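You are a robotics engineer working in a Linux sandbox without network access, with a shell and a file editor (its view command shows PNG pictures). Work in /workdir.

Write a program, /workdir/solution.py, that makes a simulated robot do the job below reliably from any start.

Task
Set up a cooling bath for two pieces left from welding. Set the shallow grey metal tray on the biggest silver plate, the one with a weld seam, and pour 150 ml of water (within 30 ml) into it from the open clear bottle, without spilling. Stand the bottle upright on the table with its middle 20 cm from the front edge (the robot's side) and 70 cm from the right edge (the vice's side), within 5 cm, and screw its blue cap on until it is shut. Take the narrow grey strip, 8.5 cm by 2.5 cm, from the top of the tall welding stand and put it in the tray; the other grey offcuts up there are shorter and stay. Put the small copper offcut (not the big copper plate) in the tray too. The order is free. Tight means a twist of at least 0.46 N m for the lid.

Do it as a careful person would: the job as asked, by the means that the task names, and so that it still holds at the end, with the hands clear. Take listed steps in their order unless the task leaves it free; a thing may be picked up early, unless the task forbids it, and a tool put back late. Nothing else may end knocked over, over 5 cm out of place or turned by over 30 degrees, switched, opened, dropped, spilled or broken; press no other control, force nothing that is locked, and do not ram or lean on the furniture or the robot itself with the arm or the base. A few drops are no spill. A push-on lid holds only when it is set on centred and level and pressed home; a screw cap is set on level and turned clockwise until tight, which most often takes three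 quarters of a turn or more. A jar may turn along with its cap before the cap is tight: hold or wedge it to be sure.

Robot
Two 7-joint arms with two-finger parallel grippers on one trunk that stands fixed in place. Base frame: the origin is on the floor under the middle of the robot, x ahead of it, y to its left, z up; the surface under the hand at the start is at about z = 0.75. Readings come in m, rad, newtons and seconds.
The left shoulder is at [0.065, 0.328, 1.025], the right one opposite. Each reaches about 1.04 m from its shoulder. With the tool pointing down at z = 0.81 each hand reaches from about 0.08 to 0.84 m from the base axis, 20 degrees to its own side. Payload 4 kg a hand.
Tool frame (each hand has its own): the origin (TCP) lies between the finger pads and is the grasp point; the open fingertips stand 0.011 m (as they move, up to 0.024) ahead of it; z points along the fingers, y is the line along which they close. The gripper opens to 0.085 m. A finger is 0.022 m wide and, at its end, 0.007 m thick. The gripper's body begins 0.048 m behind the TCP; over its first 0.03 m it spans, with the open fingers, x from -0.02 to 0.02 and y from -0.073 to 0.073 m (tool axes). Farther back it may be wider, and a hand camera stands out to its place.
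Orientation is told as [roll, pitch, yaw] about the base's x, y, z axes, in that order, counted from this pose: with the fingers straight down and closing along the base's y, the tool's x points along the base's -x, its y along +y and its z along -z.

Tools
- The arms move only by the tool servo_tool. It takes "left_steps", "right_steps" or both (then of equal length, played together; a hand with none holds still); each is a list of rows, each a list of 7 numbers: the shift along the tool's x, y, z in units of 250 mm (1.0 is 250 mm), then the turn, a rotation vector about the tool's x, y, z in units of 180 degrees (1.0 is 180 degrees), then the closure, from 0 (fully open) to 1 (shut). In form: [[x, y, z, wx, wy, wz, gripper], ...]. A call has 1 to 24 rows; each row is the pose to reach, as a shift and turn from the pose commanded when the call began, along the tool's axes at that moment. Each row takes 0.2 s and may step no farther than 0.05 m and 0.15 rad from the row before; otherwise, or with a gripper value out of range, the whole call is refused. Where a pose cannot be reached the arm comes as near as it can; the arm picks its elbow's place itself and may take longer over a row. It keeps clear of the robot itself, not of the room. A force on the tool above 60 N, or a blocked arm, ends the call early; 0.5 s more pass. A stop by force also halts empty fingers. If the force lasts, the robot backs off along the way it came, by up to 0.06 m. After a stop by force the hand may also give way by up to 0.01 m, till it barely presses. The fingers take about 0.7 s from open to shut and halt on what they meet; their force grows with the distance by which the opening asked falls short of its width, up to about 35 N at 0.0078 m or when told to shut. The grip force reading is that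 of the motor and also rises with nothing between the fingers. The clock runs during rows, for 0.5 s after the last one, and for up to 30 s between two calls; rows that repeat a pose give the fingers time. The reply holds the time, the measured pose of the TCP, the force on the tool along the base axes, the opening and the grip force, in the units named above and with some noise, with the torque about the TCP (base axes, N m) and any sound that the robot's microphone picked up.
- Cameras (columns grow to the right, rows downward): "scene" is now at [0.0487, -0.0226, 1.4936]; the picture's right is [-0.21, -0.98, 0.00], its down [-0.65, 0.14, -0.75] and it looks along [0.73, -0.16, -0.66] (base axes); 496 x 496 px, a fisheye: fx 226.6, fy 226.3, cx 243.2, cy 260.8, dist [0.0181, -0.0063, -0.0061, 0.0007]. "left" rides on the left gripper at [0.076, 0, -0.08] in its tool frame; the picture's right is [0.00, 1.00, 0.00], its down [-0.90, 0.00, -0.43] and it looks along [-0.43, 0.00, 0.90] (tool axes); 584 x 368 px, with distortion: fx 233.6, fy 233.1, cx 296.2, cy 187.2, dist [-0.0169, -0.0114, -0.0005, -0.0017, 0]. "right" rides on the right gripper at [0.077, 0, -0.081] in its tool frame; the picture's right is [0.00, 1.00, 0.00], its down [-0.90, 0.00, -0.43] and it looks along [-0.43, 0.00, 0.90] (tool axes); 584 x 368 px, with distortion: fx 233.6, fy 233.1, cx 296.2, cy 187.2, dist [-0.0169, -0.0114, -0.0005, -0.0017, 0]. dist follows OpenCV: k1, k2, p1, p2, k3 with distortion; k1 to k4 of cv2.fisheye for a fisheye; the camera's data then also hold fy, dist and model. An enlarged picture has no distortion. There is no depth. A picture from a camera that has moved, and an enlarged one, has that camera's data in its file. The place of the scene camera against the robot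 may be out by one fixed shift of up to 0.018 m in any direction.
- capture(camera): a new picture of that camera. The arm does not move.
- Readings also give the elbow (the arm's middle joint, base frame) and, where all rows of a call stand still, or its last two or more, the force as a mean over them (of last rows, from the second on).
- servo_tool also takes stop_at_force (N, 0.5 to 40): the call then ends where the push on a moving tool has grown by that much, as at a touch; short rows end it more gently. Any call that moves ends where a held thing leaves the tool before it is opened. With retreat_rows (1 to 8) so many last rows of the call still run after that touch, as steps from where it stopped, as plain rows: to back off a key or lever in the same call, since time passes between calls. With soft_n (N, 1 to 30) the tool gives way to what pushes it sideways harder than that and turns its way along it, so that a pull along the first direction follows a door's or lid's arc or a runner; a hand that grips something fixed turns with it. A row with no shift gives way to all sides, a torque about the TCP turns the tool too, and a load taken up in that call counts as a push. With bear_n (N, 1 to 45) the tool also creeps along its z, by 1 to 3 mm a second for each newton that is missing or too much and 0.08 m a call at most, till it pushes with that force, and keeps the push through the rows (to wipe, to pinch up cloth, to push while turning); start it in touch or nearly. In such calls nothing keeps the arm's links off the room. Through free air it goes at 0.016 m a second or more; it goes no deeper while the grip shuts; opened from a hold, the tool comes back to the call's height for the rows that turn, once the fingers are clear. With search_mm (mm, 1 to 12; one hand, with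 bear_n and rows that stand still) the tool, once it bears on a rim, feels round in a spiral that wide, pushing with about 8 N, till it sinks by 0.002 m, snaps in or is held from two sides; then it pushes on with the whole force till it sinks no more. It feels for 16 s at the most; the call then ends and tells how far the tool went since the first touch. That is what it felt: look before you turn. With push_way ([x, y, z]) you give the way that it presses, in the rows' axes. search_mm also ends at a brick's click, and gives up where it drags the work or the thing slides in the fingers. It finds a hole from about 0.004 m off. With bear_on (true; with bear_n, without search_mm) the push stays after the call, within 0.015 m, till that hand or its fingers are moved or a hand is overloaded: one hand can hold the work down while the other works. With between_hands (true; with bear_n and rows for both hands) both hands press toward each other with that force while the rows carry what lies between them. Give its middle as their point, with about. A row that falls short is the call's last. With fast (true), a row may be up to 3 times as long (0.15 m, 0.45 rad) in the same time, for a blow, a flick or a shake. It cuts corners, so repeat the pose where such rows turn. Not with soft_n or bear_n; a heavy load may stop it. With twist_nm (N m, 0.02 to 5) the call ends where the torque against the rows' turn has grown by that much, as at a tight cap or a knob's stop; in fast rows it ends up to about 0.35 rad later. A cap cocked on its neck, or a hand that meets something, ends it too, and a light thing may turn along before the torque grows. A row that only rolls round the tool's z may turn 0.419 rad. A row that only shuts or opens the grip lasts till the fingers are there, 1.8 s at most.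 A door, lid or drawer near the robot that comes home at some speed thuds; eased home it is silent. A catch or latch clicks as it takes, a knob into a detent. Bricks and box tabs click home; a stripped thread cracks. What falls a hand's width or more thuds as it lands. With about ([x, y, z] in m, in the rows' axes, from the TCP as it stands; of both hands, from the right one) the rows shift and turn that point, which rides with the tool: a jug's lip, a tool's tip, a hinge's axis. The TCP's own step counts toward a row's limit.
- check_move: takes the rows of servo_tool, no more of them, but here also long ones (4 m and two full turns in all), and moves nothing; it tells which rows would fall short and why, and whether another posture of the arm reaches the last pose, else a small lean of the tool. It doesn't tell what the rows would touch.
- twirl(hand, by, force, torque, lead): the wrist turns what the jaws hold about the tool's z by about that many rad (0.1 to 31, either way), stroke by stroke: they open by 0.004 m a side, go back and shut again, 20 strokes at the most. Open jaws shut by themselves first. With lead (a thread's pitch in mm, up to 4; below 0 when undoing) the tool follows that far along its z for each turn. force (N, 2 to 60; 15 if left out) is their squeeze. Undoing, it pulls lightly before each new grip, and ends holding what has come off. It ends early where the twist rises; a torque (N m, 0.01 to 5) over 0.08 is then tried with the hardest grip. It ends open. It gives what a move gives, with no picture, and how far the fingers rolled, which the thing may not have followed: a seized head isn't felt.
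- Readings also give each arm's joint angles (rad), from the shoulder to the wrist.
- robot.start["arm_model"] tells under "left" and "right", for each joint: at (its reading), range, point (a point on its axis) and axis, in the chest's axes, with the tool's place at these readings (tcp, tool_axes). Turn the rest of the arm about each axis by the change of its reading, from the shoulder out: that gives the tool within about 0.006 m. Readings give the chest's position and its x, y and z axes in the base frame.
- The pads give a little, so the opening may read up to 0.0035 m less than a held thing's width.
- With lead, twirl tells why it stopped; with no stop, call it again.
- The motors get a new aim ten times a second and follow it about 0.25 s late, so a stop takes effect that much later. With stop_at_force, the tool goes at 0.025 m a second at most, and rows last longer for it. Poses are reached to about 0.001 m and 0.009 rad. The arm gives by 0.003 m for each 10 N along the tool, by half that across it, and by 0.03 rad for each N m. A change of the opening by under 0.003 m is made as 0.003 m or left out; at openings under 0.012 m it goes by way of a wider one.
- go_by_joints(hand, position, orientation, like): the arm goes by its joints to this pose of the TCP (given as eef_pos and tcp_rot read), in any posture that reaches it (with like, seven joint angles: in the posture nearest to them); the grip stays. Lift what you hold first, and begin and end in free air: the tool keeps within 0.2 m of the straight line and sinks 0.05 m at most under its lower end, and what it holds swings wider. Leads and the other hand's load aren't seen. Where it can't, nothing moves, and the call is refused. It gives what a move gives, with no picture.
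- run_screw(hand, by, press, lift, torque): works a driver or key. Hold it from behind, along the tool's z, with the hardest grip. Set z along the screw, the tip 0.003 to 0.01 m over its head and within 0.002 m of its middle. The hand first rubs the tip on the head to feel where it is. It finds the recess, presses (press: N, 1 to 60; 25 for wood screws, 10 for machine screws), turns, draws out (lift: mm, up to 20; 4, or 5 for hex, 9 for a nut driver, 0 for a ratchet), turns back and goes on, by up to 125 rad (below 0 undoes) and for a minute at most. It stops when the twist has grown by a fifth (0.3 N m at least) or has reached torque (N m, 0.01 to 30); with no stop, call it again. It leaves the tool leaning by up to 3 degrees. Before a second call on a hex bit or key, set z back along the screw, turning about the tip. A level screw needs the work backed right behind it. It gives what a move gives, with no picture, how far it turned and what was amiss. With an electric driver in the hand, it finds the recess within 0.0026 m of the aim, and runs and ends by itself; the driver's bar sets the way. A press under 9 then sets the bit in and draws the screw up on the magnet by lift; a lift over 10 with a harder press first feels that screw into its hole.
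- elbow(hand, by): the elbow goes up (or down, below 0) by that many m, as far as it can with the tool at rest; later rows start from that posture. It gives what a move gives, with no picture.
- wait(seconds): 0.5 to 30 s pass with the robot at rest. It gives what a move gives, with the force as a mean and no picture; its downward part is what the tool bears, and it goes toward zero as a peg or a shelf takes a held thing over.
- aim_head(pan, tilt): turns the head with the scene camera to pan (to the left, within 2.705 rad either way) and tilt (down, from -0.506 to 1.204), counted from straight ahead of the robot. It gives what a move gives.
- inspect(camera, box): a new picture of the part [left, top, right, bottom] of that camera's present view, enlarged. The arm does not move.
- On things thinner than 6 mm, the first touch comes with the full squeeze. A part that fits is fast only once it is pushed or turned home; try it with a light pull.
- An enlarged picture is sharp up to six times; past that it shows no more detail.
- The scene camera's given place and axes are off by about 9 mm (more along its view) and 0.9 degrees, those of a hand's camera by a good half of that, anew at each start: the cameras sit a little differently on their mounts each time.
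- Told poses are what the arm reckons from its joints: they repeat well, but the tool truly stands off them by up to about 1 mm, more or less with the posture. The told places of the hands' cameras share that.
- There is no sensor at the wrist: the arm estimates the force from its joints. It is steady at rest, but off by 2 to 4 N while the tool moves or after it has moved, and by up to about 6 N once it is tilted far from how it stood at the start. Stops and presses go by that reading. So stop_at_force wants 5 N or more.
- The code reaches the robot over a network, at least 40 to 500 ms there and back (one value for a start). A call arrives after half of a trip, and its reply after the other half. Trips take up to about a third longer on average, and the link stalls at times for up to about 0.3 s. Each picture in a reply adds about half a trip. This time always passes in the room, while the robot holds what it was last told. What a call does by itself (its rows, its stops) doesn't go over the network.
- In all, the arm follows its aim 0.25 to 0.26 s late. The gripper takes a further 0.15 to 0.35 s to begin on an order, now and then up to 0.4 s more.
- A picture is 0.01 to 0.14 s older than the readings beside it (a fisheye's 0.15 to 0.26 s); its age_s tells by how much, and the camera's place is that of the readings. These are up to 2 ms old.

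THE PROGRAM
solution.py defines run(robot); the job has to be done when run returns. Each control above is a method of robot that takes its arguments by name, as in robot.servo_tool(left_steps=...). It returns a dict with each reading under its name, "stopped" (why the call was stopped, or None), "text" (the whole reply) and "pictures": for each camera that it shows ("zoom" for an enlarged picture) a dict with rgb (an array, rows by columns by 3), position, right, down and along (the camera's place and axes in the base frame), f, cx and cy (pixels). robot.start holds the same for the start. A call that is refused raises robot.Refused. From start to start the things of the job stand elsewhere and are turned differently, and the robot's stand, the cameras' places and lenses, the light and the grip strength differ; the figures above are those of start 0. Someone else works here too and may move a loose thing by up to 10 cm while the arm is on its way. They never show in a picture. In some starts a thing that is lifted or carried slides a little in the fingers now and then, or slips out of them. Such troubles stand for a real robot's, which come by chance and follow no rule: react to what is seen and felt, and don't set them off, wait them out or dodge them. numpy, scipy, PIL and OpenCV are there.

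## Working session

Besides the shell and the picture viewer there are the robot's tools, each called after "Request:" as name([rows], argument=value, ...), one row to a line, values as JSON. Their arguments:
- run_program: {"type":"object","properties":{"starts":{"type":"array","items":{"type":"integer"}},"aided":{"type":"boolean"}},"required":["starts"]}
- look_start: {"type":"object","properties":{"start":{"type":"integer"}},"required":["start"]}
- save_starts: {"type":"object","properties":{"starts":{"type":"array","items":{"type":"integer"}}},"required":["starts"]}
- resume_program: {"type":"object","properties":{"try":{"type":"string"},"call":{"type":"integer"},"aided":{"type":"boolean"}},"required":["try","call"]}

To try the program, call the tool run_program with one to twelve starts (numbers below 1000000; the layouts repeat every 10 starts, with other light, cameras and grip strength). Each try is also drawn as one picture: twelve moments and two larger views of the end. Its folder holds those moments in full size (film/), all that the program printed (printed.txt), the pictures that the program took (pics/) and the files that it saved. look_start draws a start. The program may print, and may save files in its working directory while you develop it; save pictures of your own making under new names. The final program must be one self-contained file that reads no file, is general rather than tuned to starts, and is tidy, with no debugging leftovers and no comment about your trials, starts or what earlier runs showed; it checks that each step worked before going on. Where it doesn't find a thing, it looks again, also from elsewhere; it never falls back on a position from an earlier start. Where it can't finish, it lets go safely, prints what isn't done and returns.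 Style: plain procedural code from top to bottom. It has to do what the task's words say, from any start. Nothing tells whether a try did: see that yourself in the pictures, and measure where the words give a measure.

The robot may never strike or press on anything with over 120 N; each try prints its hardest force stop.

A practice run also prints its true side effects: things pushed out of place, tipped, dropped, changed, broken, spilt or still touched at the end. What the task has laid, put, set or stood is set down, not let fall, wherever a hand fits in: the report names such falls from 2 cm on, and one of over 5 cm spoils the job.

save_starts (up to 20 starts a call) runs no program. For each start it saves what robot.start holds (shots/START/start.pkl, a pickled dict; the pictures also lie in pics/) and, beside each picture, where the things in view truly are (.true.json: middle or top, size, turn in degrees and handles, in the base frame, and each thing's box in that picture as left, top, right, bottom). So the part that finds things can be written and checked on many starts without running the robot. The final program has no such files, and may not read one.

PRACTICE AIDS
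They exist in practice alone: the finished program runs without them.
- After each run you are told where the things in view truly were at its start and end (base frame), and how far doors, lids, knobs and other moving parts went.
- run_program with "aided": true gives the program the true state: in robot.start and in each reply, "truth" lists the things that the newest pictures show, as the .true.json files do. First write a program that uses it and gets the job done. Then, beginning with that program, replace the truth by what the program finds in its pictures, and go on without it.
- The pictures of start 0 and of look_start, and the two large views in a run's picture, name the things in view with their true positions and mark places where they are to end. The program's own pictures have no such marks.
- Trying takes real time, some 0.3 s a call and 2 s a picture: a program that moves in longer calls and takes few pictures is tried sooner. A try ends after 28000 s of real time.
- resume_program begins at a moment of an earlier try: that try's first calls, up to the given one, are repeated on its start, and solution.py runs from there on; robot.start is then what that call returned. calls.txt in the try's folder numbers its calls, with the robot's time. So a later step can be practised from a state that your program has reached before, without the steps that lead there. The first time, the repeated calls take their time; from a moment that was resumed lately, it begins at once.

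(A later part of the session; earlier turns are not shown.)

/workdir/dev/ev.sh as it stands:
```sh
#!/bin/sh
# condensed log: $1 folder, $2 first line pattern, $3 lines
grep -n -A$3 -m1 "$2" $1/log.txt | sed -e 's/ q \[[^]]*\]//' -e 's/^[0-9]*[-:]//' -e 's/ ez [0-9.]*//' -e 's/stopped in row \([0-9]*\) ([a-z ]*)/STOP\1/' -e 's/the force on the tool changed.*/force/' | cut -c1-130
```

```bash
cd /workdir; grep -h "twirl" runs/010*/log.txt | sed -e 's/ q \[[^]]*\]//' | cut -c1-260; sh dev/ev.sh runs/010_start14 ">> seat_cap" 16; grep -h -B1 "cap touch" runs/010*/log.txt | grep "cap touch"
```

```text
188 414.4 twirl r 0 [0.4497, -0.1985, 0.9815] [-38.9   0.3] w 0.0557 Fz -1.3 ez 1.4249 the twist at the wrist rose to the torque asked for ['fingers rolled: 3.595', 'strokes: 4']
280 500.4 twirl r 0 [0.4013, -0.1454, 0.9881] [-21.8  -0.3] w 0.0548 Fz 0.8 ez 1.432  ['fingers rolled: 12.008', 'strokes: 5']
281 550.3 twirl r 0 [0.403, -0.1481, 0.993] [30.7  0.4] w 0.0 Fz -0.9 ez 1.432 the grip shut on nothing ['heard: thud', 'fingers rolled: 2.74', 'strokes: 5']
282 552.4 twirl r 0 [0.403, -0.1481, 0.9931] [30.7  0.4] w 0.0 Fz -0.8 ez 1.432 the jaws are shut, and hold nothing ['fingers rolled: 0.0', 'strokes: 0']
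191 396.9 twirl r 0 [0.4003, -0.2438, 0.9974] [66.9 -0.3] w 0.0 Fz 0.9 ez 1.4211 the grip shut on nothing ['heard: thud', 'fingers rolled: 1.047', 'strokes: 1']
192 399.1 twirl r 0 [0.4003, -0.2438, 0.9974] [66.9 -0.3] w 0.0 Fz 0.9 ez 1.4211 the jaws are shut, and hold nothing ['fingers rolled: 0.0', 'strokes: 0']
193 401.3 twirl r 0 [0.4003, -0.2438, 0.9974] [66.9 -0.3] w 0.0 Fz 1.0 ez 1.4211 the jaws are shut, and hold nothing ['fingers rolled: 0.0', 'strokes: 0']
213 473.7 twirl r 0 [0.3993, -0.1964, 0.9919] [16.8  0.3] w 0.0552 Fz -0.4 ez 1.437 the twist at the wrist rose to the torque asked for ['fingers rolled: 8.814', 'strokes: 5']
189 382.5 twirl r 0 [0.401, -0.2485, 0.9821] [-39.3   0.3] w 0.0551 Fz -1.6 ez 1.3861 the twist at the wrist rose to the torque asked for ['fingers rolled: 3.473', 'strokes: 4']
220 441.8 twirl r 0 [0.3991, -0.1498, 0.9824] [-37.6   0.2] w 0.0556 Fz -0.3 ez 1.4321 the twist at the wrist rose to the torque asked for ['fingers rolled: 3.857', 'strokes: 3']
198 452.5 twirl r 0 [0.4479, -0.2005, 0.9823] [-40.8  -0.9] w 0.0552 Fz 0.5 ez 1.4231 the twist at the wrist rose to the torque asked for ['fingers rolled: 3.857', 'strokes: 3']
220 511.9 twirl r 0 [0.4508, -0.1979, 0.9963] [11.7  0.1] w 0.0 Fz 1.1 ez 1.4271 the grip shut on nothing ['fingers rolled: 8.971', 'strokes: 5']
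221 514.1 twirl r 0 [0.4508, -0.1979, 0.9963] [11.7  0.1] w 0.0 Fz 0.9 ez 1.4271 the jaws are shut, and hold nothing ['fingers rolled: 0.0', 'strokes: 0']
222 516.4 twirl r 0 [0.4508, -0.1979, 0.9963] [11.7  0.1] w 0.0 Fz 0.9 ez 1.4271 the jaws are shut, and hold nothing ['fingers rolled: 0.0', 'strokes: 0']
>> seat_cap []
   truth 395.3 cap [0.409, -0.384, 1.012] -32.0 0
200 395.3 servo r 24 [0.4107, -0.384, 1.0277] [-5.3 -0.1] w 0.0369 Fz -0.9  
   truth 400.2 cap [0.4, -0.237, 1.012] 63.0 0
201 400.2 servo r 21 [0.4001, -0.235, 1.0278] [89.8  0. ] w 0.0369 Fz -1.0  
   truth 406.3 cap [0.334, -0.207, 1.012] -24.0 0
203 406.3 servo r 24 [0.3357, -0.2068, 1.0279] [ 2.8 -0.2] w 0.0369 Fz 0.8  
   truth 407.8 cap [0.364, -0.194, 1.012] -37.0 0
204 407.8 servo r 4 [0.3654, -0.1944, 1.0278] [-9.8 -0.1] w 0.0369 Fz 0.0  
   truth 409.9 cap [0.399, -0.199, 0.988] -37.0 0
206 409.9 servo r 5 [0.4003, -0.1993, 1.0038] [-9.8 -0.1] w 0.0369 Fz -0.5  
   truth 411.1 cap [0.401, -0.199, 0.982] -37.0 0
208 411.1 servo r 1 [0.4025, -0.1992, 0.9979] [-10.2   0. ] w 0.0369 Fz -0.5  
   truth 413.1 cap [0.402, -0.199, 0.976] -37.0 0
209 413.1 servo r 11 [0.403, -0.1989, 0.9924] [-10.2   0. ] w 0.0369 Fz 0.6 STOP6: force
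210 414.5 servo r 8 [0.403, -0.1986, 0.9926] [-10.2   0. ] w 0.0369 Fz 1.7 STOP4: force
cap touch 0.008799999999999919
cap touch -0.0008000000000000229
cap touch 0.01529999999999987
cap touch 0.008299999999999752
cap touch 0.008799999999999919
cap touch -0.0005999999999999339
cap touch -0.0005999999999999339
cap touch -0.00029999999999985594
cap touch 0.009100000000000108
```

```bash
cd /workdir && ls . src dev runs && wc -l src/* dev/*.py && cat dev/build.sh && cat src/a_head.py src/b_motion.py
```

```text
.:
__pycache__
dev
pics
runs
shots
solution.py
src
start0

dev:
arms.py
base.py
build.sh
cam.py
e1.py
ev.sh
fake.py
fake_extra.py
kin.py
lg.py
mont.py
p2.py
p3.py
p4.py
proto.py
shim.py
slides.py
test_repick.py
truthfind.py
vfind.py
vt.py

runs:
002_start0
003_start0
004_start0
005_start0
006_start0
007_start1
008_start1
009_start0
009_start2
009_start3
010_start10
010_start11
010_start12
010_start13
010_start14
010_start15
010_start16
010_start17
010_start18
010_start19
011_start12
012_start12
013_start12
014_start12
015_start12

src:
a_head.py
b_motion.py
c_camera.py
d_find.py
e_steps.py
    54 src/a_head.py
   291 src/b_motion.py
   109 src/c_camera.py
   283 src/d_find.py
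   643 src/e_steps.py
     1 dev/arms.py
    31 dev/base.py
    34 dev/cam.py
    17 dev/e1.py
   127 dev/fake.py
     0 dev/fake_extra.py
    37 dev/kin.py
    21 dev/lg.py
    13 dev/mont.py
    40 dev/p2.py
    24 dev/p3.py
    33 dev/p4.py
    94 dev/proto.py
    48 dev/shim.py
    26 dev/slides.py
    26 dev/test_repick.py
    34 dev/truthfind.py
    31 dev/vfind.py
    20 dev/vt.py
  2037 total
#!/bin/sh
cd /workdir
case "$1" in
 truth) cat src/a_head.py src/b_motion.py src/c_camera.py src/e_steps.py dev/truthfind.py dev/shim.py > solution.py;;
 log) cat src/*.py dev/shim.py > solution.py;;
 final) cat src/*.py > solution.py;;
esac
python -m py_compile solution.py
"""Sets up a cooling bath on a welding table with a two-armed robot.

The strip and the copper offcut go into the tray, the tray goes onto the welded plate, 150 ml
of water are poured in, and the bottle is stood at its place and capped.

Lengths are in metres in the robot's base frame, angles in degrees and volumes in millilitres.
A "way" is a tool pose [x, y, z, yaw, lean]: the fingers lean from straight down towards the
heading yaw, and the hand camera rides on that side. A "spot" is a thing's [x, y, z, yaw], with
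z the height of what it lies on and yaw the heading of its long side.
"""
import cv2
import numpy as np
from scipy import ndimage
from scipy.optimize import brentq, least_squares
from scipy.spatial.transform import Rotation

UP = np.array([0.0, 0.0, 1.0])
FINGERS_DOWN = np.diag([-1.0, 1.0, -1.0])
HANDS = ('left', 'right')

# The job.
WATER_ML = 150.0
BOTTLE_FROM_CORNER = np.array([0.20, 0.70])
CAP_TORQUE = 0.7

# The furniture and the things: length, width and height.
TABLE = 0.75
STAND_TOP = 1.16
HOLE_PITCH = 0.1055
SIZE = {'tray': (0.16, 0.13, 0.03), 'plate': (0.16, 0.11, 0.006), 'strip': (0.085, 0.026, 0.002),
        'copper': (0.06, 0.026, 0.004), 'cap': (0.038, 0.038, 0.016), 'ring': (0.037, 0.037, 0.003),
        'rim': (0.1576, 0.1276, 0.0295)}
TRAY_WALL = 0.003
BOTTLE_RADIUS, BOTTLE_HEIGHT = 0.04, 0.218
RING_HEIGHT = 0.2012
LABEL_TOP = 0.13
LEAST_FIT = {'tray': 0.3, 'plate': 0.3, 'strip': 0.3, 'copper': 0.3, 'cap': 0.1, 'bottle': 0.1}

# Parts of the table to keep out of: x and y ranges from its front right corner, and height.
KEEP_OUT = {'stand': ((0.345, 1.5), (1.165, 1.35), 0.44), 'jig': ((0.05, 0.30), (1.28, 1.56), 0.08),
            'tools': ((0.32, 1.5), (0.0, 0.545), 0.05), 'back': ((0.57, 1.5), (0.0, 1.2), 0.05)}

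# The robot.
FULL_OPENING = 0.085
UPPER_ARM, FOREARM, WRIST_TO_TCP = 0.421, 0.314, 0.309
SHOULDER = {'left': np.array([0.06, 0.33, 1.025]), 'right': np.array([0.06, -0.33, 1.025])}
MIDDLE_YAW = {'left': -35.0, 'right': 30.0}
PARK = {'left': np.array([0.36, 0.40, 1.14, 0.0, 0.0]), 'right': np.array([0.38, -0.50, 1.10, 0.0, 0.0])}
OVER_ALL = TABLE + BOTTLE_HEIGHT + 0.075
GRIP_HEIGHT, GRIP_LEAN = 0.095, 81.0
CARRY_GAP = 0.028

state = {}  # the robot, its latest readings, its cameras and what its hands hold
world = {}  # where each thing was last seen


# ---------------------------------------------------------------- moving the arms

def call(tool, **arguments):
    """Uses one of the robot's controls and keeps its readings."""
    reply = getattr(state['robot'], tool)(**arguments)
    state['now'].update(reply)
    return reply


def wrap(angle, period, middle=0.0):
    return (angle - middle + period / 2) % period - period / 2 + middle


def heading(yaw):
    return np.array([np.cos(np.radians(yaw)), np.sin(np.radians(yaw)), 0.0])


def apart(a, b):
    """The level distance between two places."""
    return float(np.hypot(a[0] - b[0], a[1] - b[1]))


def raised(way, by):
    return way + np.array([0.0, 0.0, by, 0.0, 0.0])


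def tool_axes(ways):
    """The tool's axes, as columns, for one way or many."""
    yaw, lean = np.radians(ways[..., 3]), np.radians(ways[..., 4])
    x = np.stack([np.cos(yaw) * np.cos(lean), np.sin(yaw) * np.cos(lean), np.sin(lean)], -1)
    y = np.stack([np.sin(yaw), -np.cos(yaw), 0 * yaw], -1)
    return np.stack([x, y, np.cross(x, y)], -1)


def pose(hand):
    turn = Rotation.from_euler('xyz', state['now'][hand + '_tcp_rot'])
    return np.array(state['now'][hand + '_eef_pos']), turn.as_matrix() @ FINGERS_DOWN


def present_way(hand):
    position, axes = pose(hand)
    yaw = np.degrees(np.arctan2(axes[0, 1], -axes[1, 1]))
    lean = np.degrees(np.arctan2(axes[2, 0], -axes[2, 2]))
    return np.r_[position, wrap(yaw, 360, MIDDLE_YAW[hand]), lean]


def opening(hand):
    return state['now'][hand + '_grip_width']


def tip_reach(width):
    """How far the fingertips, which close on an arc, stand ahead of the TCP."""
    return np.sqrt(0.057 ** 2 - (width / 2 - 0.005) ** 2) - 0.032


def set_grip(hand, width):
    """Opens or shuts the fingers and tells the opening that they came to."""
    state['closure'][hand] = float(np.clip(1 - width / FULL_OPENING, 0, 1))
    call('servo_tool', **{hand + '_steps': [[0, 0, 0, 0, 0, 0, state['closure'][hand]]]})
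    return opening(hand)


def follow(hand, poses, **options):
    """Plays (position, axes) pairs as rows. Tells why the arm was stopped, or None."""
    position, axes = pose(hand)
    for first in range(0, len(poses), 24):
        part = poses[first:first + 24]
        rows = [[*(axes.T @ (p - position) / 0.25).tolist(),
                 *(Rotation.from_matrix(axes.T @ a).as_rotvec() / np.pi).tolist(),
                 state['closure'][hand]] for p, a in part]
        stopped = call('servo_tool', **{hand + '_steps': rows}, **options)['stopped']
        if stopped:
            return stopped
        position, axes = part[-1]
    return None


def spaced(ways, step, turn, ease=0):
    """Ways along a polyline, at most step and turn apart, starting and ending slowly over ease rows."""
    ways = np.array(ways)
    change = np.diff(ways, axis=0)
    rows = np.maximum(np.linalg.norm(change[:, :3], axis=1) / step, np.hypot(*change[:, 3:].T) / turn)
    marks = np.r_[0, np.cumsum(rows + 1e-9)]
    count = int(np.ceil(marks[-1])) + ease
    speed = np.minimum(np.minimum(np.arange(1, count + 1), np.arange(count, 0, -1)), ease + 1)
    along = np.cumsum(speed) / speed.sum() * marks[-1]
    return np.stack([np.interp(along, marks, column) for column in ways.T], -1)


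def glide(hand, *ways, step=0.04, turn=7.0, ease=0, **options):
    """Moves in straight lines through the ways. Tells why the arm was stopped, or None."""
    samples = spaced([present_way(hand), *ways], step, turn, ease)
    return follow(hand, list(zip(samples[:, :3], tool_axes(samples))), **options)


def touch_down(hand, way, slack=0.006):
    """Feels down to the way and slightly past it. Tells how far above it the touch came, or None."""
    for force in (6, 9):
        stopped = glide(hand, raised(way, -slack), step=0.002, stop_at_force=force)
        if not stopped:
            return None
        above = pose(hand)[0][2] - way[2]
        if above < 0.002:
            break
    return above


def lift_elbow(hand):
    """Raises the elbow when it has sagged well below its highest place."""
    highest = arm_joints(hand, present_way(hand)[None])[0][0, 2]
    sag = highest - state['now'][hand + '_elbow'][2]
    if sag > 0.06:
        call('elbow', hand=hand, by=float(sag))


# ---------------------------------------------------------------- keeping clear

def hand_balls(width):
    """Balls [x, y, z, radius] in the tool frame that cover the gripper, its camera and the wrist."""
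    balls = [[0.074, 0, -0.092, 0.026], [0.045, 0, -0.10, 0.02]]
    balls += [[0, 0, z, 0.046] for z in (-0.10, -0.14, -0.18, -0.22, -0.26, -0.31)]
    for side in (-1, 1):
        balls += [[0, side * (width / 2 + 0.003), tip_reach(width) - 0.008, 0.011],
                  [0, side * (width / 2 + 0.006), -0.012, 0.014],
                  [0, side * (width / 2 + 0.014), -0.035, 0.017],
                  [0, side * (width / 4 + 0.033), -0.062, 0.022],
                  [0.05, side * 0.022, -0.17, 0.03]]
    return np.array(balls)


def arm_joints(hand, ways):
    """The elbow at its highest, the wrist, and how much reach is to spare, for each way."""
    along = tool_axes(ways)[:, :, 2]
    wrist = ways[:, :3] - WRIST_TO_TCP * along
    span = np.linalg.norm(wrist - SHOULDER[hand], axis=1, keepdims=True)
    out = (wrist - SHOULDER[hand]) / span
    upward = UP - out * out[:, 2:]
    upward /= np.linalg.norm(upward, axis=1, keepdims=True)
    cosine = np.clip((UPPER_ARM ** 2 + span ** 2 - FOREARM ** 2) / (2 * UPPER_ARM * span), -1, 1)
    elbow = SHOULDER[hand] + UPPER_ARM * (cosine * out + np.sqrt(1 - cosine ** 2) * upward)
    bend = np.arccos(np.clip(np.sum((wrist - elbow) * along, axis=1) / FOREARM, -1, 1))
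    bearing = np.degrees(np.arctan2(out[:, 1], out[:, 0]))
    spare = np.min([0.725 - span[:, 0], span[:, 0] - 0.25, 0.2 * (1.98 - bend),
                    0.001 * (165 - np.abs(ways[:, 3] - bearing))], axis=0)
    return elbow, wrist, spare


def robot_balls(hand):
    """Balls in the base frame that cover one arm as it stands, with what it holds."""
    position, axes = pose(hand)
    balls = np.vstack([hand_balls(opening(hand)), state['load'][hand]])
    balls[:, :3] = position + balls[:, :3] @ axes.T
    elbow, wrist = np.array(state['now'][hand + '_elbow']), position - WRIST_TO_TCP * axes[:, 2]
    links = np.vstack([np.linspace(SHOULDER[hand], elbow, 9), np.linspace(elbow, wrist, 7)])
    return np.vstack([balls, np.c_[links, np.full(len(links), 0.055)]])


def thing_balls(name, spot):
    """Balls in the base frame that cover the bottle or the outline of a flat thing."""
    if name == 'bottle':
        heights = [0.025, 0.05, 0.08, 0.11, 0.14, 0.17, 0.2]
        return np.c_[spot[:3] + np.outer(heights, UP), [0.042] * 5 + [0.035, 0.022]]
    length, width, height = SIZE[name]
    radius = min(max(height, width) / 2, 0.016)
    u, v = np.meshgrid(np.linspace(-1, 1, 5) * (length / 2 - 0.7 * radius),
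                       np.linspace(-1, 1, 5 if name == 'tray' else 1) * (width / 2 - 0.7 * radius) * (name == 'tray'))
    middles = spot[:3] + np.outer(u, heading(spot[3])) + np.outer(v, heading(spot[3] + 90)) + UP * height / 2
    return np.c_[middles, np.full(len(middles), radius)]


def in_tool_frame(balls, position, axes):
    return np.c_[(balls[:, :3] - position) @ axes, balls[:, 3]]


def on_table(from_front, from_right):
    """The place on the table at these distances from its front and right edges."""
    table = world['table']
    return table[:3] + from_front * heading(table[3]) + from_right * heading(table[3] + 90)


def obstacles(ignore):
    """Upright boxes (middle, yaw, half length, half width, corner radius, top) to stay out of."""
    boxes = []
    for name, (xs, ys, height) in KEEP_OUT.items():
        if name not in ignore:
            middle = on_table(np.mean(xs), np.mean(ys))[:2]
            boxes.append((middle, world['table'][3], np.ptp(xs) / 2, np.ptp(ys) / 2, 0.0, TABLE + height))
    for name in ('tray', 'cap', 'copper', 'strip', 'plate'):
        if name in world and name not in ignore and world[name][2] < TABLE + 0.05:
            spot, (length, width, height) = world[name], SIZE[name]
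            boxes.append((spot[:2], spot[3], length / 2, width / 2, 0.0, spot[2] + height))
    if 'bottle' in world and 'bottle' not in ignore:
        boxes.append((world['bottle'][:2], 0.0, 0.0, 0.0, BOTTLE_RADIUS, TABLE + 0.18))
        boxes.append((world['bottle'][:2], 0.0, 0.0, 0.0, 0.025, TABLE + BOTTLE_HEIGHT + 0.008))
    return boxes


def clearance(hand, ways, balls, ignore=()):
    """For each way, the least of: the gap to obstacles, that to the other arm, and the spare reach."""
    ways = np.atleast_2d(ways)
    elbow, wrist, spare = arm_joints(hand, ways)
    forearm = np.stack([elbow + (wrist - elbow) * share for share in (0, 0.25, 0.5, 0.75)], 1)
    points = ways[:, None, :3] + np.einsum('nij,mj->nmi', tool_axes(ways), balls[:, :3])
    points, radii = np.concatenate([points, forearm], 1), np.r_[balls[:, 3], [0.05] * 4]
    gap = spare + 0.01 * (spare > 0)
    for middle, yaw, half_length, half_width, rounding, top in obstacles(ignore):
        offset = points[..., :2] - middle
        outside = np.hypot(np.maximum(np.abs(offset @ heading(yaw)[:2]) - half_length, 0),
                           np.maximum(np.abs(offset @ heading(yaw + 90)[:2]) - half_width, 0)) - rounding
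        over = points[..., 2] - top
        distance = np.hypot(np.maximum(outside, 0), np.maximum(over, 0)) + np.minimum(np.maximum(outside, over), 0)
        low = top < TABLE + 0.06
        gap = np.minimum(gap, (distance - radii).min(1) * (3 if low else 1))
    if 'arm' not in ignore:
        other = robot_balls('left' if hand == 'right' else 'right')
        distance = np.linalg.norm(points[:, :, None] - other[:, :3], axis=-1) - other[:, 3]
        gap = np.minimum(gap, (distance.min(2) - radii).min(1) - 0.01)
    return gap


def plan_route(hand, start, goal, levels, balls, ignore=()):
    """Ways from start to goal that cross at the first of the levels where there is room, and their cost."""
    generator = np.random.default_rng(0)
    for rank, level in enumerate(levels):
        lifted, over = raised(start, max(level - start[2], 0)), raised(goal, max(level - goal[2], 0))
        best, best_cost = None, np.inf
        for trial in range(240):
            shares = np.sort(generator.uniform(0.1, 0.9, min(trial, 1 + trial % 2)))
            vias = lifted + np.outer(shares, over - lifted)
            vias[:, :2] += generator.normal(0, 0.11, (len(shares), 2))
            vias[:, 0] = np.maximum(vias[:, 0], world['table'][0] + 0.07)
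            if trial % 3 == 2:
                vias[:, 2] = max(lifted[2], over[2])
            ways = [start, lifted, *vias, over, goal]
            samples = spaced(ways, 0.02, 10.0)
            if 0.01 * len(samples) >= best_cost:
                continue
            gap = clearance(hand, samples, balls, ignore)
            cost = 0.01 * len(samples) + np.sum(np.maximum(1 - gap / 0.04, 0) ** 2) * 0.2
            if gap.min() > 0 and cost < best_cost:
                best, best_cost = ways[1:], cost
        if best is not None:
            return best, best_cost + 5 * rank
    return None, np.inf


def travel(hand, goal, ignore=()):
    """Takes an empty hand to the goal, over everything that stands on the table."""
    balls = hand_balls(opening(hand))
    for _ in range(3):
        start = present_way(hand)
        direct = spaced([start, goal], 0.02, 10.0)
        if apart(start, goal) < 0.06 and clearance(hand, direct, balls, ignore).min() > 0:
            ways = [goal]
        else:
            start = back_out(hand, balls, ignore)
            ways = plan_route(hand, start, goal, [OVER_ALL, STAND_TOP + 0.11], balls, ignore)[0]
        if ways is None:
            raise RuntimeError('the %s hand has no free way' % hand)
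        stopped = glide(hand, *ways)
        lift_elbow(hand)
        if not stopped and np.linalg.norm(pose(hand)[0] - goal[:3]) < 0.01:
            return
    raise RuntimeError('the %s hand did not get where it was sent' % hand)


def back_out(hand, balls, ignore):
    """Rises straight up while the hand stands too close to something to plan from there."""
    for _ in range(6):
        if clearance(hand, present_way(hand), balls, ignore)[0] > 0:
            break
        glide(hand, raised(present_way(hand), 0.04), step=0.02)
    return present_way(hand)


def park(hand):
    if np.abs(present_way(hand) - PARK[hand])[:3].max() > 0.02:
        travel(hand, PARK[hand])


def unfold_arms():
    """Brings both arms into the posture with the elbow up and every joint far from its limits."""
    for hand, height in (('left', STAND_TOP + 0.12), ('right', STAND_TOP)):
        way = np.array([0.33, SHOULDER[hand][1], height, 0.0, 0.0])
        position, axes = pose(hand)
        follow(hand, [(p, axes) for p in np.linspace(position, way[:3], 7)[1:]])
        call('go_by_joints', hand=hand, position=way[:3].tolist(), orientation=[0.0, 0.0, float(np.pi)],
             like=[0.0, 0.0, 0.0, 1.5, 0.0, 1.6, 0.0])
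        glide(hand, PARK[hand])
```

```bash
cd /workdir && cat src/c_camera.py
```

```text
# ---------------------------------------------------------------- pictures

def as_view(camera, picture):
    """A picture with its camera's data and with the balls that may hide things in it."""
    view = {key: picture[key] for key in ('rgb', 'f', 'cx', 'cy', 'fy', 'dist', 'model') if key in picture}
    axes = np.column_stack([picture['right'], picture['down'], picture['along']])
    view.update(camera=camera, position=np.array(picture['position']), axes=Rotation.from_matrix(axes).as_matrix(),
                robot=np.vstack([robot_balls(hand) for hand in HANDS]))
    if 'dist' in view:
        state['plain view'][camera] = (view, pose(camera) if camera in HANDS else None)
    return view


def look(camera):
    return as_view(camera, call('capture', camera=camera)['pictures'][camera])


def zoom(camera, point, radius):
    """An enlarged view of what lies within radius of the point."""
    view, then = state['plain view'][camera]
    if camera in HANDS:
        position, axes = pose(camera)
        turn = axes @ then[1].T
        view = dict(view, position=position + turn @ (view['position'] - then[0]), axes=turn @ view['axes'])
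    size = np.array(view['rgb'].shape[1::-1])
    rim = project(view, point[:3] + radius * np.vstack([np.eye(3), -np.eye(3)]))
    low, high = np.clip(rim.min(0), 0, size), np.clip(rim.max(0), 0, size)
    half = size / 2 * np.clip(((high - low) / size).max(), 1 / 6, 1)
    middle = np.clip((low + high) / 2, half, size - half)
    box = [int(round(v)) for v in (*(middle - half), *(middle + half))]
    return as_view(camera, call('inspect', camera=camera, box=box)['pictures']['zoom'])


def true_camera(view, fix=None):
    """The camera's place and axes with the correction for its mount."""
    fix = state['mount fix'][view['camera']] if fix is None else fix
    return view['position'] + view['axes'] @ fix[:3], view['axes'] @ Rotation.from_rotvec(fix[3:]).as_matrix()


def through_lens(view, x, y):
    """Where directions (x, y, 1) in the camera's axes land in the picture."""
    if view.get('model') == 'fisheye':
        k, r = view['dist'], np.hypot(x, y) + 1e-12
        t = np.arctan(r)
        scale = t * (1 + k[0] * t ** 2 + k[1] * t ** 4 + k[2] * t ** 6 + k[3] * t ** 8) / r
        x, y = x * scale, y * scale
    elif 'dist' in view:
        k, r2 = view['dist'], np.minimum(x * x + y * y, 3.0)
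        scale = 1 + k[0] * r2 + k[1] * r2 ** 2 + k[4] * r2 ** 3
        x, y = (x * scale + 2 * k[2] * x * y + k[3] * (r2 + 2 * x * x),
                y * scale + 2 * k[3] * x * y + k[2] * (r2 + 2 * y * y))
    return np.stack([view['f'] * x + view['cx'], view.get('fy', view['f']) * y + view['cy']], -1)


def project(view, points, fix=None):
    position, axes = true_camera(view, fix)
    local = (points - position) @ axes
    depth = np.maximum(local[..., 2], 0.05 * np.linalg.norm(local, axis=-1))
    return through_lens(view, local[..., 0] / depth, local[..., 1] / depth)


def onto_level(view, pixels, z):
    """The points at height z that the pixels show."""
    xy = (pixels - [view['cx'], view['cy']]) / view['f']
    for _ in range(25):
        xy = xy + (pixels - through_lens(view, xy[..., 0], xy[..., 1])) / view['f']
    position, axes = true_camera(view)
    rays = np.concatenate([xy, np.ones_like(xy[..., :1])], -1) @ axes.T
    return position + rays * (z - position[2]) / np.minimum(rays[..., 2:], -1e-6)


def sample(view, points):
    """The colours that a sheet of points has in the view, and which of them lie in the picture."""
    pixels = project(view, points).astype(np.float32)
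    image = view['rgb'].astype(np.float32)
    shrink = np.median(np.linalg.norm(np.diff(pixels[::8], axis=1), axis=-1))
    if shrink > 1.3:
        image = cv2.GaussianBlur(image, (0, 0), min(0.4 * shrink, 4.0))
    inside = np.all((pixels > 2) & (pixels < np.array(image.shape[1::-1]) - 3), axis=-1)
    return cv2.remap(image, pixels, None, cv2.INTER_CUBIC, borderMode=cv2.BORDER_REPLICATE), inside


def hidden(view, points, balls):
    """Which of the points lie behind one of the balls."""
    position = true_camera(view)[0]
    rays = points - position
    length = np.linalg.norm(rays, axis=-1, keepdims=True)
    offsets = balls[:, :3] - position
    keep = np.linalg.norm(offsets, axis=1) > balls[:, 3] + 0.015
    offsets, radii = offsets[keep], balls[keep, 3]
    along = (rays / length) @ offsets.T
    miss = np.sum(offsets ** 2, axis=1) - along ** 2
    return np.any((miss < radii ** 2) & (along > 0) & (along < length), axis=-1)


def level_sheet(middle, half, step, yaw=0.0):
    """A level grid of points round the middle; columns run along the heading yaw."""
    u, v = (np.arange(-round(h / step), round(h / step) + 1) * step for h in half)
    return middle[:3] + u[None, :, None] * heading(yaw) + v[:, None, None] * heading(yaw + 90)


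def from_above(view, sheet, covers=()):
    """The view's colours on a level sheet, and where neither the robot nor the balls of the covers hide it."""
    image, inside = sample(view, sheet)
    covered = hidden(view, sheet[::4, ::4], np.vstack([view['robot'], *covers])).astype(np.uint8)
    covered = cv2.resize(cv2.dilate(covered, np.ones((2, 2), np.uint8)), inside.shape[::-1])
    return image, inside & (covered == 0)
```

```bash
cd /workdir && cat src/d_find.py
```

```text
# ---------------------------------------------------------------- the table and the cameras

def blurred(image, sigma):
    return cv2.GaussianBlur(image, (0, 0), sigma)


def brightness(image):
    return np.log(np.maximum(image.mean(-1), 0) + 8)


def peaks(score, spacing, least):
    """Rows and columns of the local maxima that reach the least score, best first."""
    found = np.argwhere((score == ndimage.maximum_filter(score, spacing)) & (score >= least))
    return found[np.argsort(-score[tuple(found.T)])]


def holes_in(view):
    """The pixels at which the view shows the table's dark round holes."""
    sheet = level_sheet(np.array([0.52, -0.2, TABLE]), (0.4, 0.84), 0.002)
    image, free = from_above(view, sheet)
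    grey = blurred(brightness(image), 1.0)
    rim = np.zeros((17, 17), np.uint8)
    cv2.circle(rim, (8, 8), 7, 1)
    depth = cv2.erode(grey, rim) - blurred(grey, 1.5)
    rays = sheet - view['position']
    detail = view['f'] * -rays[..., 2] / np.sum(rays ** 2, axis=-1)
    usable = cv2.erode((free & (detail > 280)).astype(np.uint8), np.ones((19, 19), np.uint8), borderValue=0)
    middles = []
    for row, column in peaks(depth * usable, 15, 0.3):
        patch = np.s_[row - 7:row + 8, column - 7:column + 8]
        dark = np.clip(np.median(grey[patch]) - grey[patch] - 0.15, 0, 0.3)
        if 20 < dark.sum() / 0.3 < 110:
            middles.append(np.average(sheet[patch], axis=(0, 1), weights=dark))
    return project(view, np.reshape(middles, (-1, 3)))


def grid_phase(points, yaw):
    """Where a square grid of holes with this heading lies among the points, and how well it fits them."""
    waves = np.exp(2j * np.pi / HOLE_PITCH * points @ np.array([heading(yaw), heading(yaw + 90)]).T).mean(0)
    return np.angle(waves) * HOLE_PITCH / (2 * np.pi), np.abs(waves).sum()


def holes_at(cells, grid):
    """The holes at these cells of a grid that is given as [offset, offset, pitch, pitch, yaw]."""
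    return TABLE * UP + (cells * grid[2:4] + grid[:2]) @ np.array([heading(grid[4]), heading(grid[4] + 90)])


def match_holes(view, pixels, grid, rough):
    """The grid's cells that the pixels show, and those pixels. A rough match allows for a shifted camera."""
    found = onto_level(view, pixels, TABLE)
    along = found @ np.array([heading(grid[4]), heading(grid[4] + 90)]).T - grid[:2]
    if rough and len(found):
        along -= wrap(grid_phase(found, grid[4])[0] - grid[:2], HOLE_PITCH)
    cells = np.round(along / grid[2:4])
    good = np.linalg.norm(along - cells * grid[2:4], axis=1) < (0.018 if rough else 0.004)
    return cells[good], pixels[good]


def calibrate(views):
    """Corrects the cameras' mounts until all views agree on the grid of holes. Returns the holes and their heading."""
    pixels = [holes_in(view) for view in views]
    by_hands = np.vstack([onto_level(view, seen, TABLE) for view, seen in zip(views, pixels) if view['camera'] in HANDS])
    if len(by_hands) < 40:
        raise RuntimeError('the table is not to be seen')
    yaw = max(np.arange(-15, 15, 0.25), key=lambda angle: grid_phase(by_hands, angle)[1])
    spread = np.repeat([0.005, 0.008, 0.005, 0.008, 0.015, 0.015], 3)

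    def misfit(unknowns):
        state['mount fix'].update(zip((*HANDS, 'scene'), unknowns[:18].reshape(3, 6)))
        errors = [(project(view, holes_at(cells, unknowns[18:])) - seen).ravel() * 500 / view['f']
                  for view, (cells, seen) in zip(views, matches)]
        return np.concatenate([*errors, 0.7 * unknowns[:18] / spread])

    unknowns = np.r_[np.zeros(18), grid_phase(by_hands, yaw)[0], HOLE_PITCH, HOLE_PITCH, yaw]
    for rough in (True, False):
        matches = [match_holes(view, seen, unknowns[18:], rough) for view, seen in zip(views, pixels)]
        unknowns = least_squares(misfit, unknowns, loss='soft_l1', x_scale=np.r_[spread, 0.005, 0.005, 0.001, 0.001, 0.5]).x
    return holes_at(np.vstack([cells for cells, _ in matches]), unknowns[18:]), unknowns[22]


def table_corner(holes, yaw):
    """The spot of the table's front right corner, half a pitch beyond its first row and column of holes."""
    corner = np.array([0.0, 0.0, TABLE])
    for direction in (heading(yaw), heading(yaw + 90)):
        lines, counts = np.unique(np.round(holes @ direction, 4), return_counts=True)
        corner += (lines[counts >= 3].min() - HOLE_PITCH / 2) * direction
    return np.r_[corner, yaw]


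# ---------------------------------------------------------------- finding flat things

def redness(image):
    return (image[..., 0] - image[..., 2]) / (np.maximum(image.sum(-1), 0) + 30)


def slopes_on(view, sheet, step, covers):
    """The view's gradients of brightness and redness on a sheet, together under 1 in length, and its free pixels."""
    image, free = from_above(view, sheet, covers)
    middle = sheet[sheet.shape[0] // 2, sheet.shape[1] // 2]
    sigma = max(0.8, 0.5 * np.linalg.norm(middle - view['position']) / view['f'] / step)
    layers = [blurred(layer, sigma) for layer in (brightness(image), 4 * redness(image))]
    slopes = np.dstack([np.gradient(layer, axis=axis) for axis in (1, 0) for layer in layers]) * sigma
    return slopes / np.sqrt(np.sum(slopes ** 2, axis=-1, keepdims=True) + 0.02 ** 2), free


def edge_field(name, view, sheet, step):
    """Two gradients along x, the same two along y, and where they count.

    A tray's wall shows as a dark band between its rim and its foot. Its field holds the gradient
    of that band, paired with the direction away from the camera, which tells the gradient's sign.
    """
    covers = [thing_balls(other, world[other]) for other in ('bottle', 'tray')[:1 + (name == 'plate')] if other in world]
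    if name == 'tray':
        away = sheet - true_camera(view)[0]
        away = away[..., :2] / -away[..., 2:]
        (rim, free), (foot, _) = (slopes_on(view, sheet - drop * UP, step, covers) for drop in (0.003, SIZE['tray'][2] + 0.004))
        slopes = (rim - foot) / 2
        slopes[..., 1::2] = away
    else:
        slopes, free = slopes_on(view, sheet, step, covers)
    return np.dstack([slopes * free[..., None], free]).astype(np.float32)


def side_strengths(name, fields, turn, shape, lengths):
    """How well each pixel of the turned fields lies amid a straight edge: one along the rows, one along the columns."""
    cos, sin = np.float32(turn[:, 0])
    sums, weights = np.zeros((2, 2, *shape), np.float32)
    for field in fields:
        field = cv2.warpAffine(field, turn, shape[::-1], flags=cv2.INTER_LINEAR | cv2.WARP_INVERSE_MAP)
        by_x, by_y, free = field[..., :2], field[..., 2:4], field[..., 4]
        for side, (across, box) in enumerate(((cos * by_y - sin * by_x, (lengths[0], 1)), (cos * by_x + sin * by_y, (1, lengths[1])))):
            if name == 'tray':
                facing = np.clip(across[..., 1] / 0.2, -1, 1)
                sums[side] += np.maximum(cv2.blur(across[..., 0] * facing, box), 0)
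                weights[side] += cv2.blur(np.abs(facing), box)
                continue
            mean = cv2.blur(across, box)
            if name == 'rim':
                sums[side] += np.maximum(np.roll(mean[..., 0], 1, side) - np.roll(mean[..., 0], -1, side), 0) / 2 + 0.15 * cv2.blur(free, box)
            else:
                sums[side] += np.hypot(mean[..., 0], mean[..., 1])
            weights[side] += cv2.blur(free, box)
    return (sums + 0.03) / (weights + 0.1)


def match_outline(name, views, middle, reach, step, yaws):
    """The spots within reach of the middle at which the thing's outline fits the views, as rows [spot, score], best first."""
    length, width, height = SIZE[name]
    sheet = level_sheet(middle[:3] + height * UP, np.array(reach) + np.hypot(length, width) / 2, step)
    fields = [field for field in (edge_field(name, view, sheet, step) for view in views) if field[..., 4].mean() > 0.1]
    found = [np.r_[middle[:4], 0]]
    for yaw in yaws:
        axes = np.array([heading(yaw)[:2], heading(yaw + 90)[:2]])
        size = 2 * np.ceil((np.abs(axes) @ reach + np.array([length, width]) / 2) / step + 1).astype(int) + 1
        turn = np.c_[axes.T, (np.array(sheet.shape[1::-1]) - 1) / 2 - axes.T @ (size - 1) / 2]
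        lengths = [int(0.45 * side / step) * 2 + 1 for side in (length, width)]
        score = np.ones(size[::-1], np.float32)
        for strength, shift in zip(side_strengths(name, fields, turn, tuple(size[::-1]), lengths),
                                   ([0, width / 2 / step], [length / 2 / step, 0])):
            for sign in (-1, 1):
                score *= cv2.warpAffine(strength, np.c_[np.eye(2), sign * np.array(shift)], tuple(size))
        for row, column in peaks(score, 9, 0.2 ** 4)[:12]:
            offset = (np.array([column, row]) - (size - 1) / 2) * step @ axes
            if np.all(np.abs(offset) <= reach):
                found.append(np.r_[middle[:2] + offset, middle[2], yaw, score[row, column] ** 0.25])
    return np.array(sorted(found, key=lambda row: -row[4]))


def lies_over(place, name, margin=0.0):
    """Whether the place is over a flat thing, at least the margin inside its outline."""
    offset, (length, width, _) = place[:3] - world[name][:3], SIZE[name]
    return bool(abs(offset @ heading(world[name][3])) < length / 2 - margin
                and abs(offset @ heading(world[name][3] + 90)) < width / 2 - margin)


def level_under(name, place):
    """The height of what a thing at this place lies on."""
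    level = TABLE
    for below, rise in (('plate', SIZE['plate'][2]), ('tray', TRAY_WALL)):
        if below in world and name not in (below, 'plate') and lies_over(place, below):
            level = max(level, world[below][2] + rise)
    return level


def tint(name, views, spot):
    """How much redder a thing's middle is than each view as a whole."""
    sheet = level_sheet(spot[:3] + SIZE[name][2] * UP, np.array(SIZE[name][:2]) * 0.35, 0.002, spot[3])
    seen = [(from_above(view, sheet), view['rgb'][::8, ::8].astype(float)) for view in views]
    return np.median(np.concatenate([redness(image[free]) - np.median(redness(whole)) for (image, free), whole in seen] + [[0]]))


def find_flat(name, views, middle, reach):
    """The spot of the tray, the plate or a piece within reach of the middle, or None."""
    step, turn = (0.003, 3) if name in ('tray', 'plate') else (0.0015, 4)
    rows = match_outline(name, views, middle, reach, step, np.arange(0, 180, turn))
    options = []
    while len(rows) and len(options) < 4:
        spot, rough = rows[0, :4], rows[0, 4]
        rows = rows[[apart(row, spot) > 0.015 for row in rows]]
        spot[2] = middle[2] if on_stand(middle) else level_under(name, spot)
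        fine = match_outline('rim' if name == 'tray' else name, views, spot, (3 * step, 3 * step), step / 3,
                             spot[3] + np.linspace(-turn, turn, 9))[0]
        options.append(np.r_[fine[:4], (rough + fine[4]) / 2])
    state['dbg'] = [np.r_[o, tint(name, views, o)] for o in options]
    best = max(options, key=lambda option: option[4])
    return best[:4] if best[4] > LEAST_FIT[name] else None


# ---------------------------------------------------------------- finding round blue things

def blueness(image, view):
    return (image[..., 2] - image[..., 0]) / np.float32(3 * np.median(view['rgb'][::8, ::8]) + 30)


def silhouette(view, name, middle, axes):
    """Points on the outline that the cap or the ring has in the view, and the outward directions there in the picture."""
    angles = np.radians(np.arange(0, 360, 4))
    circle = SIZE[name][0] / 2 * np.c_[np.cos(angles), np.sin(angles), 0 * angles]
    points = middle + np.vstack([circle + side * UP * SIZE[name][2] for side in (-0.5, 0.5)]) @ axes.T
    pixels = project(view, points)
    outward = circle[::2, :2] @ np.linalg.inv(np.linalg.cholesky(np.cov(pixels.T)))
    outward /= np.linalg.norm(outward, axis=1, keepdims=True)
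    return points[np.argmax(outward @ pixels.T, axis=1)], outward


def fit_round(name, views, middle, reach, axes=np.eye(3), held=False):
    """Shifts the cap or the ring along the axes until its outline fits the views. Returns its middle and how well it fits."""
    for step in (0.0015, 0.0003):
        ranges = [np.arange(-round(r / step), round(r / step) + 1) * step for r in reach]
        shifts = np.stack(np.meshgrid(*ranges), -1).reshape(-1, 3) @ axes.T
        total, count = np.zeros(len(shifts)), 15
        for view in views:
            points, outward = silhouette(view, name, middle, axes)
            pixels = project(view, points)
            keep = np.all((pixels > 0) & (pixels < view['rgb'].shape[1::-1]), axis=1)
            keep &= held | ~hidden(view, points, view['robot'])
            if keep.sum() < 12:
                continue
            ray = middle - view['position']
            scale = view['f'] / np.linalg.norm(ray)
            hollow = name == 'ring' and abs(ray @ axes[:, 2]) > 0.5 * np.linalg.norm(ray)
            gap = max(1.0, 0.8 * step * scale)
            blue = blurred(blueness(view['rgb'].astype(np.float32), view), 0.6 * gap)
            pixels = project(view, points[keep] + shifts[:, None])
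            inner, outer, hole = (ndimage.map_coordinates(blue, (pixels + out * outward[keep]).T[::-1], order=1, mode='nearest')
                                  for out in (-gap, gap, -gap - 0.007 * scale))
            total += np.tanh((inner - (np.maximum(outer, hole) if hollow else outer)) / (0.05 if hollow else 0.1)).sum(0)
            count += keep.sum()
        middle, reach = middle + shifts[np.argmax(total)], np.minimum(reach, 1.2 * step)
    return middle, total.max() / count


def find_round(name, views, middle, reach):
    """The spot of the cap, or that of the bottle by the blue ring round its neck, or None."""
    part, rise = ('cap', SIZE['cap'][2] / 2) if name == 'cap' else ('ring', RING_HEIGHT)
    sheet = level_sheet(middle[:3] + rise * UP, np.array(reach) + 0.03, 0.002)
    distance = np.linalg.norm(level_sheet(np.zeros(3), (0.036, 0.036), 0.002), axis=-1)
    blue, plain = (distance < 0.014, np.abs(distance - 0.032) < 0.003) if name == 'cap' else (
        np.abs(distance - 0.017) < 0.0015, (distance < 0.01) | (np.abs(distance - 0.025) < 0.002))
    kernel = (blue / blue.sum() - plain / plain.sum()).astype(np.float32)
    total, weight = np.zeros(sheet.shape[:2]), 0.2
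    for view in views:
        image, free = from_above(view, sheet)
        rays = view['position'] - sheet
        free = (cv2.blur(free.astype(np.float32), (19, 19)) > 0.6) & (rays[..., 2] > 0.35 * np.linalg.norm(rays, axis=-1))
        total, weight = total + cv2.filter2D(blueness(image, view), -1, kernel) * free, weight + free
    found = []
    for row, column in peaks(total / weight, 15, 0.02)[:4]:
        place = sheet[row, column]
        if name == 'cap':
            place = np.r_[place[:2], level_under(name, place) + rise]
        found.append(fit_round(part, views, place, (0.0075, 0.0075, 0)) + ((total / weight)[row, column],))
    state['dbg'] = found
    place, fit = max(found, key=lambda option: option[1], default=(None, 0))[:2]
    return np.r_[place - rise * UP, 0.0] if fit > LEAST_FIT[name] else None


def find(name, views, near=None):
    """A thing's spot on the near half of the table, or within a hand's width of the spot near. None if it is not seen."""
    middle, reach = (np.r_[on_table(0.27, 0.8), 0], (0.27, 0.52)) if near is None else (near, (0.125, 0.125))
    return (find_round if name in ('cap', 'bottle') else find_flat)(name, views, middle, reach)
```

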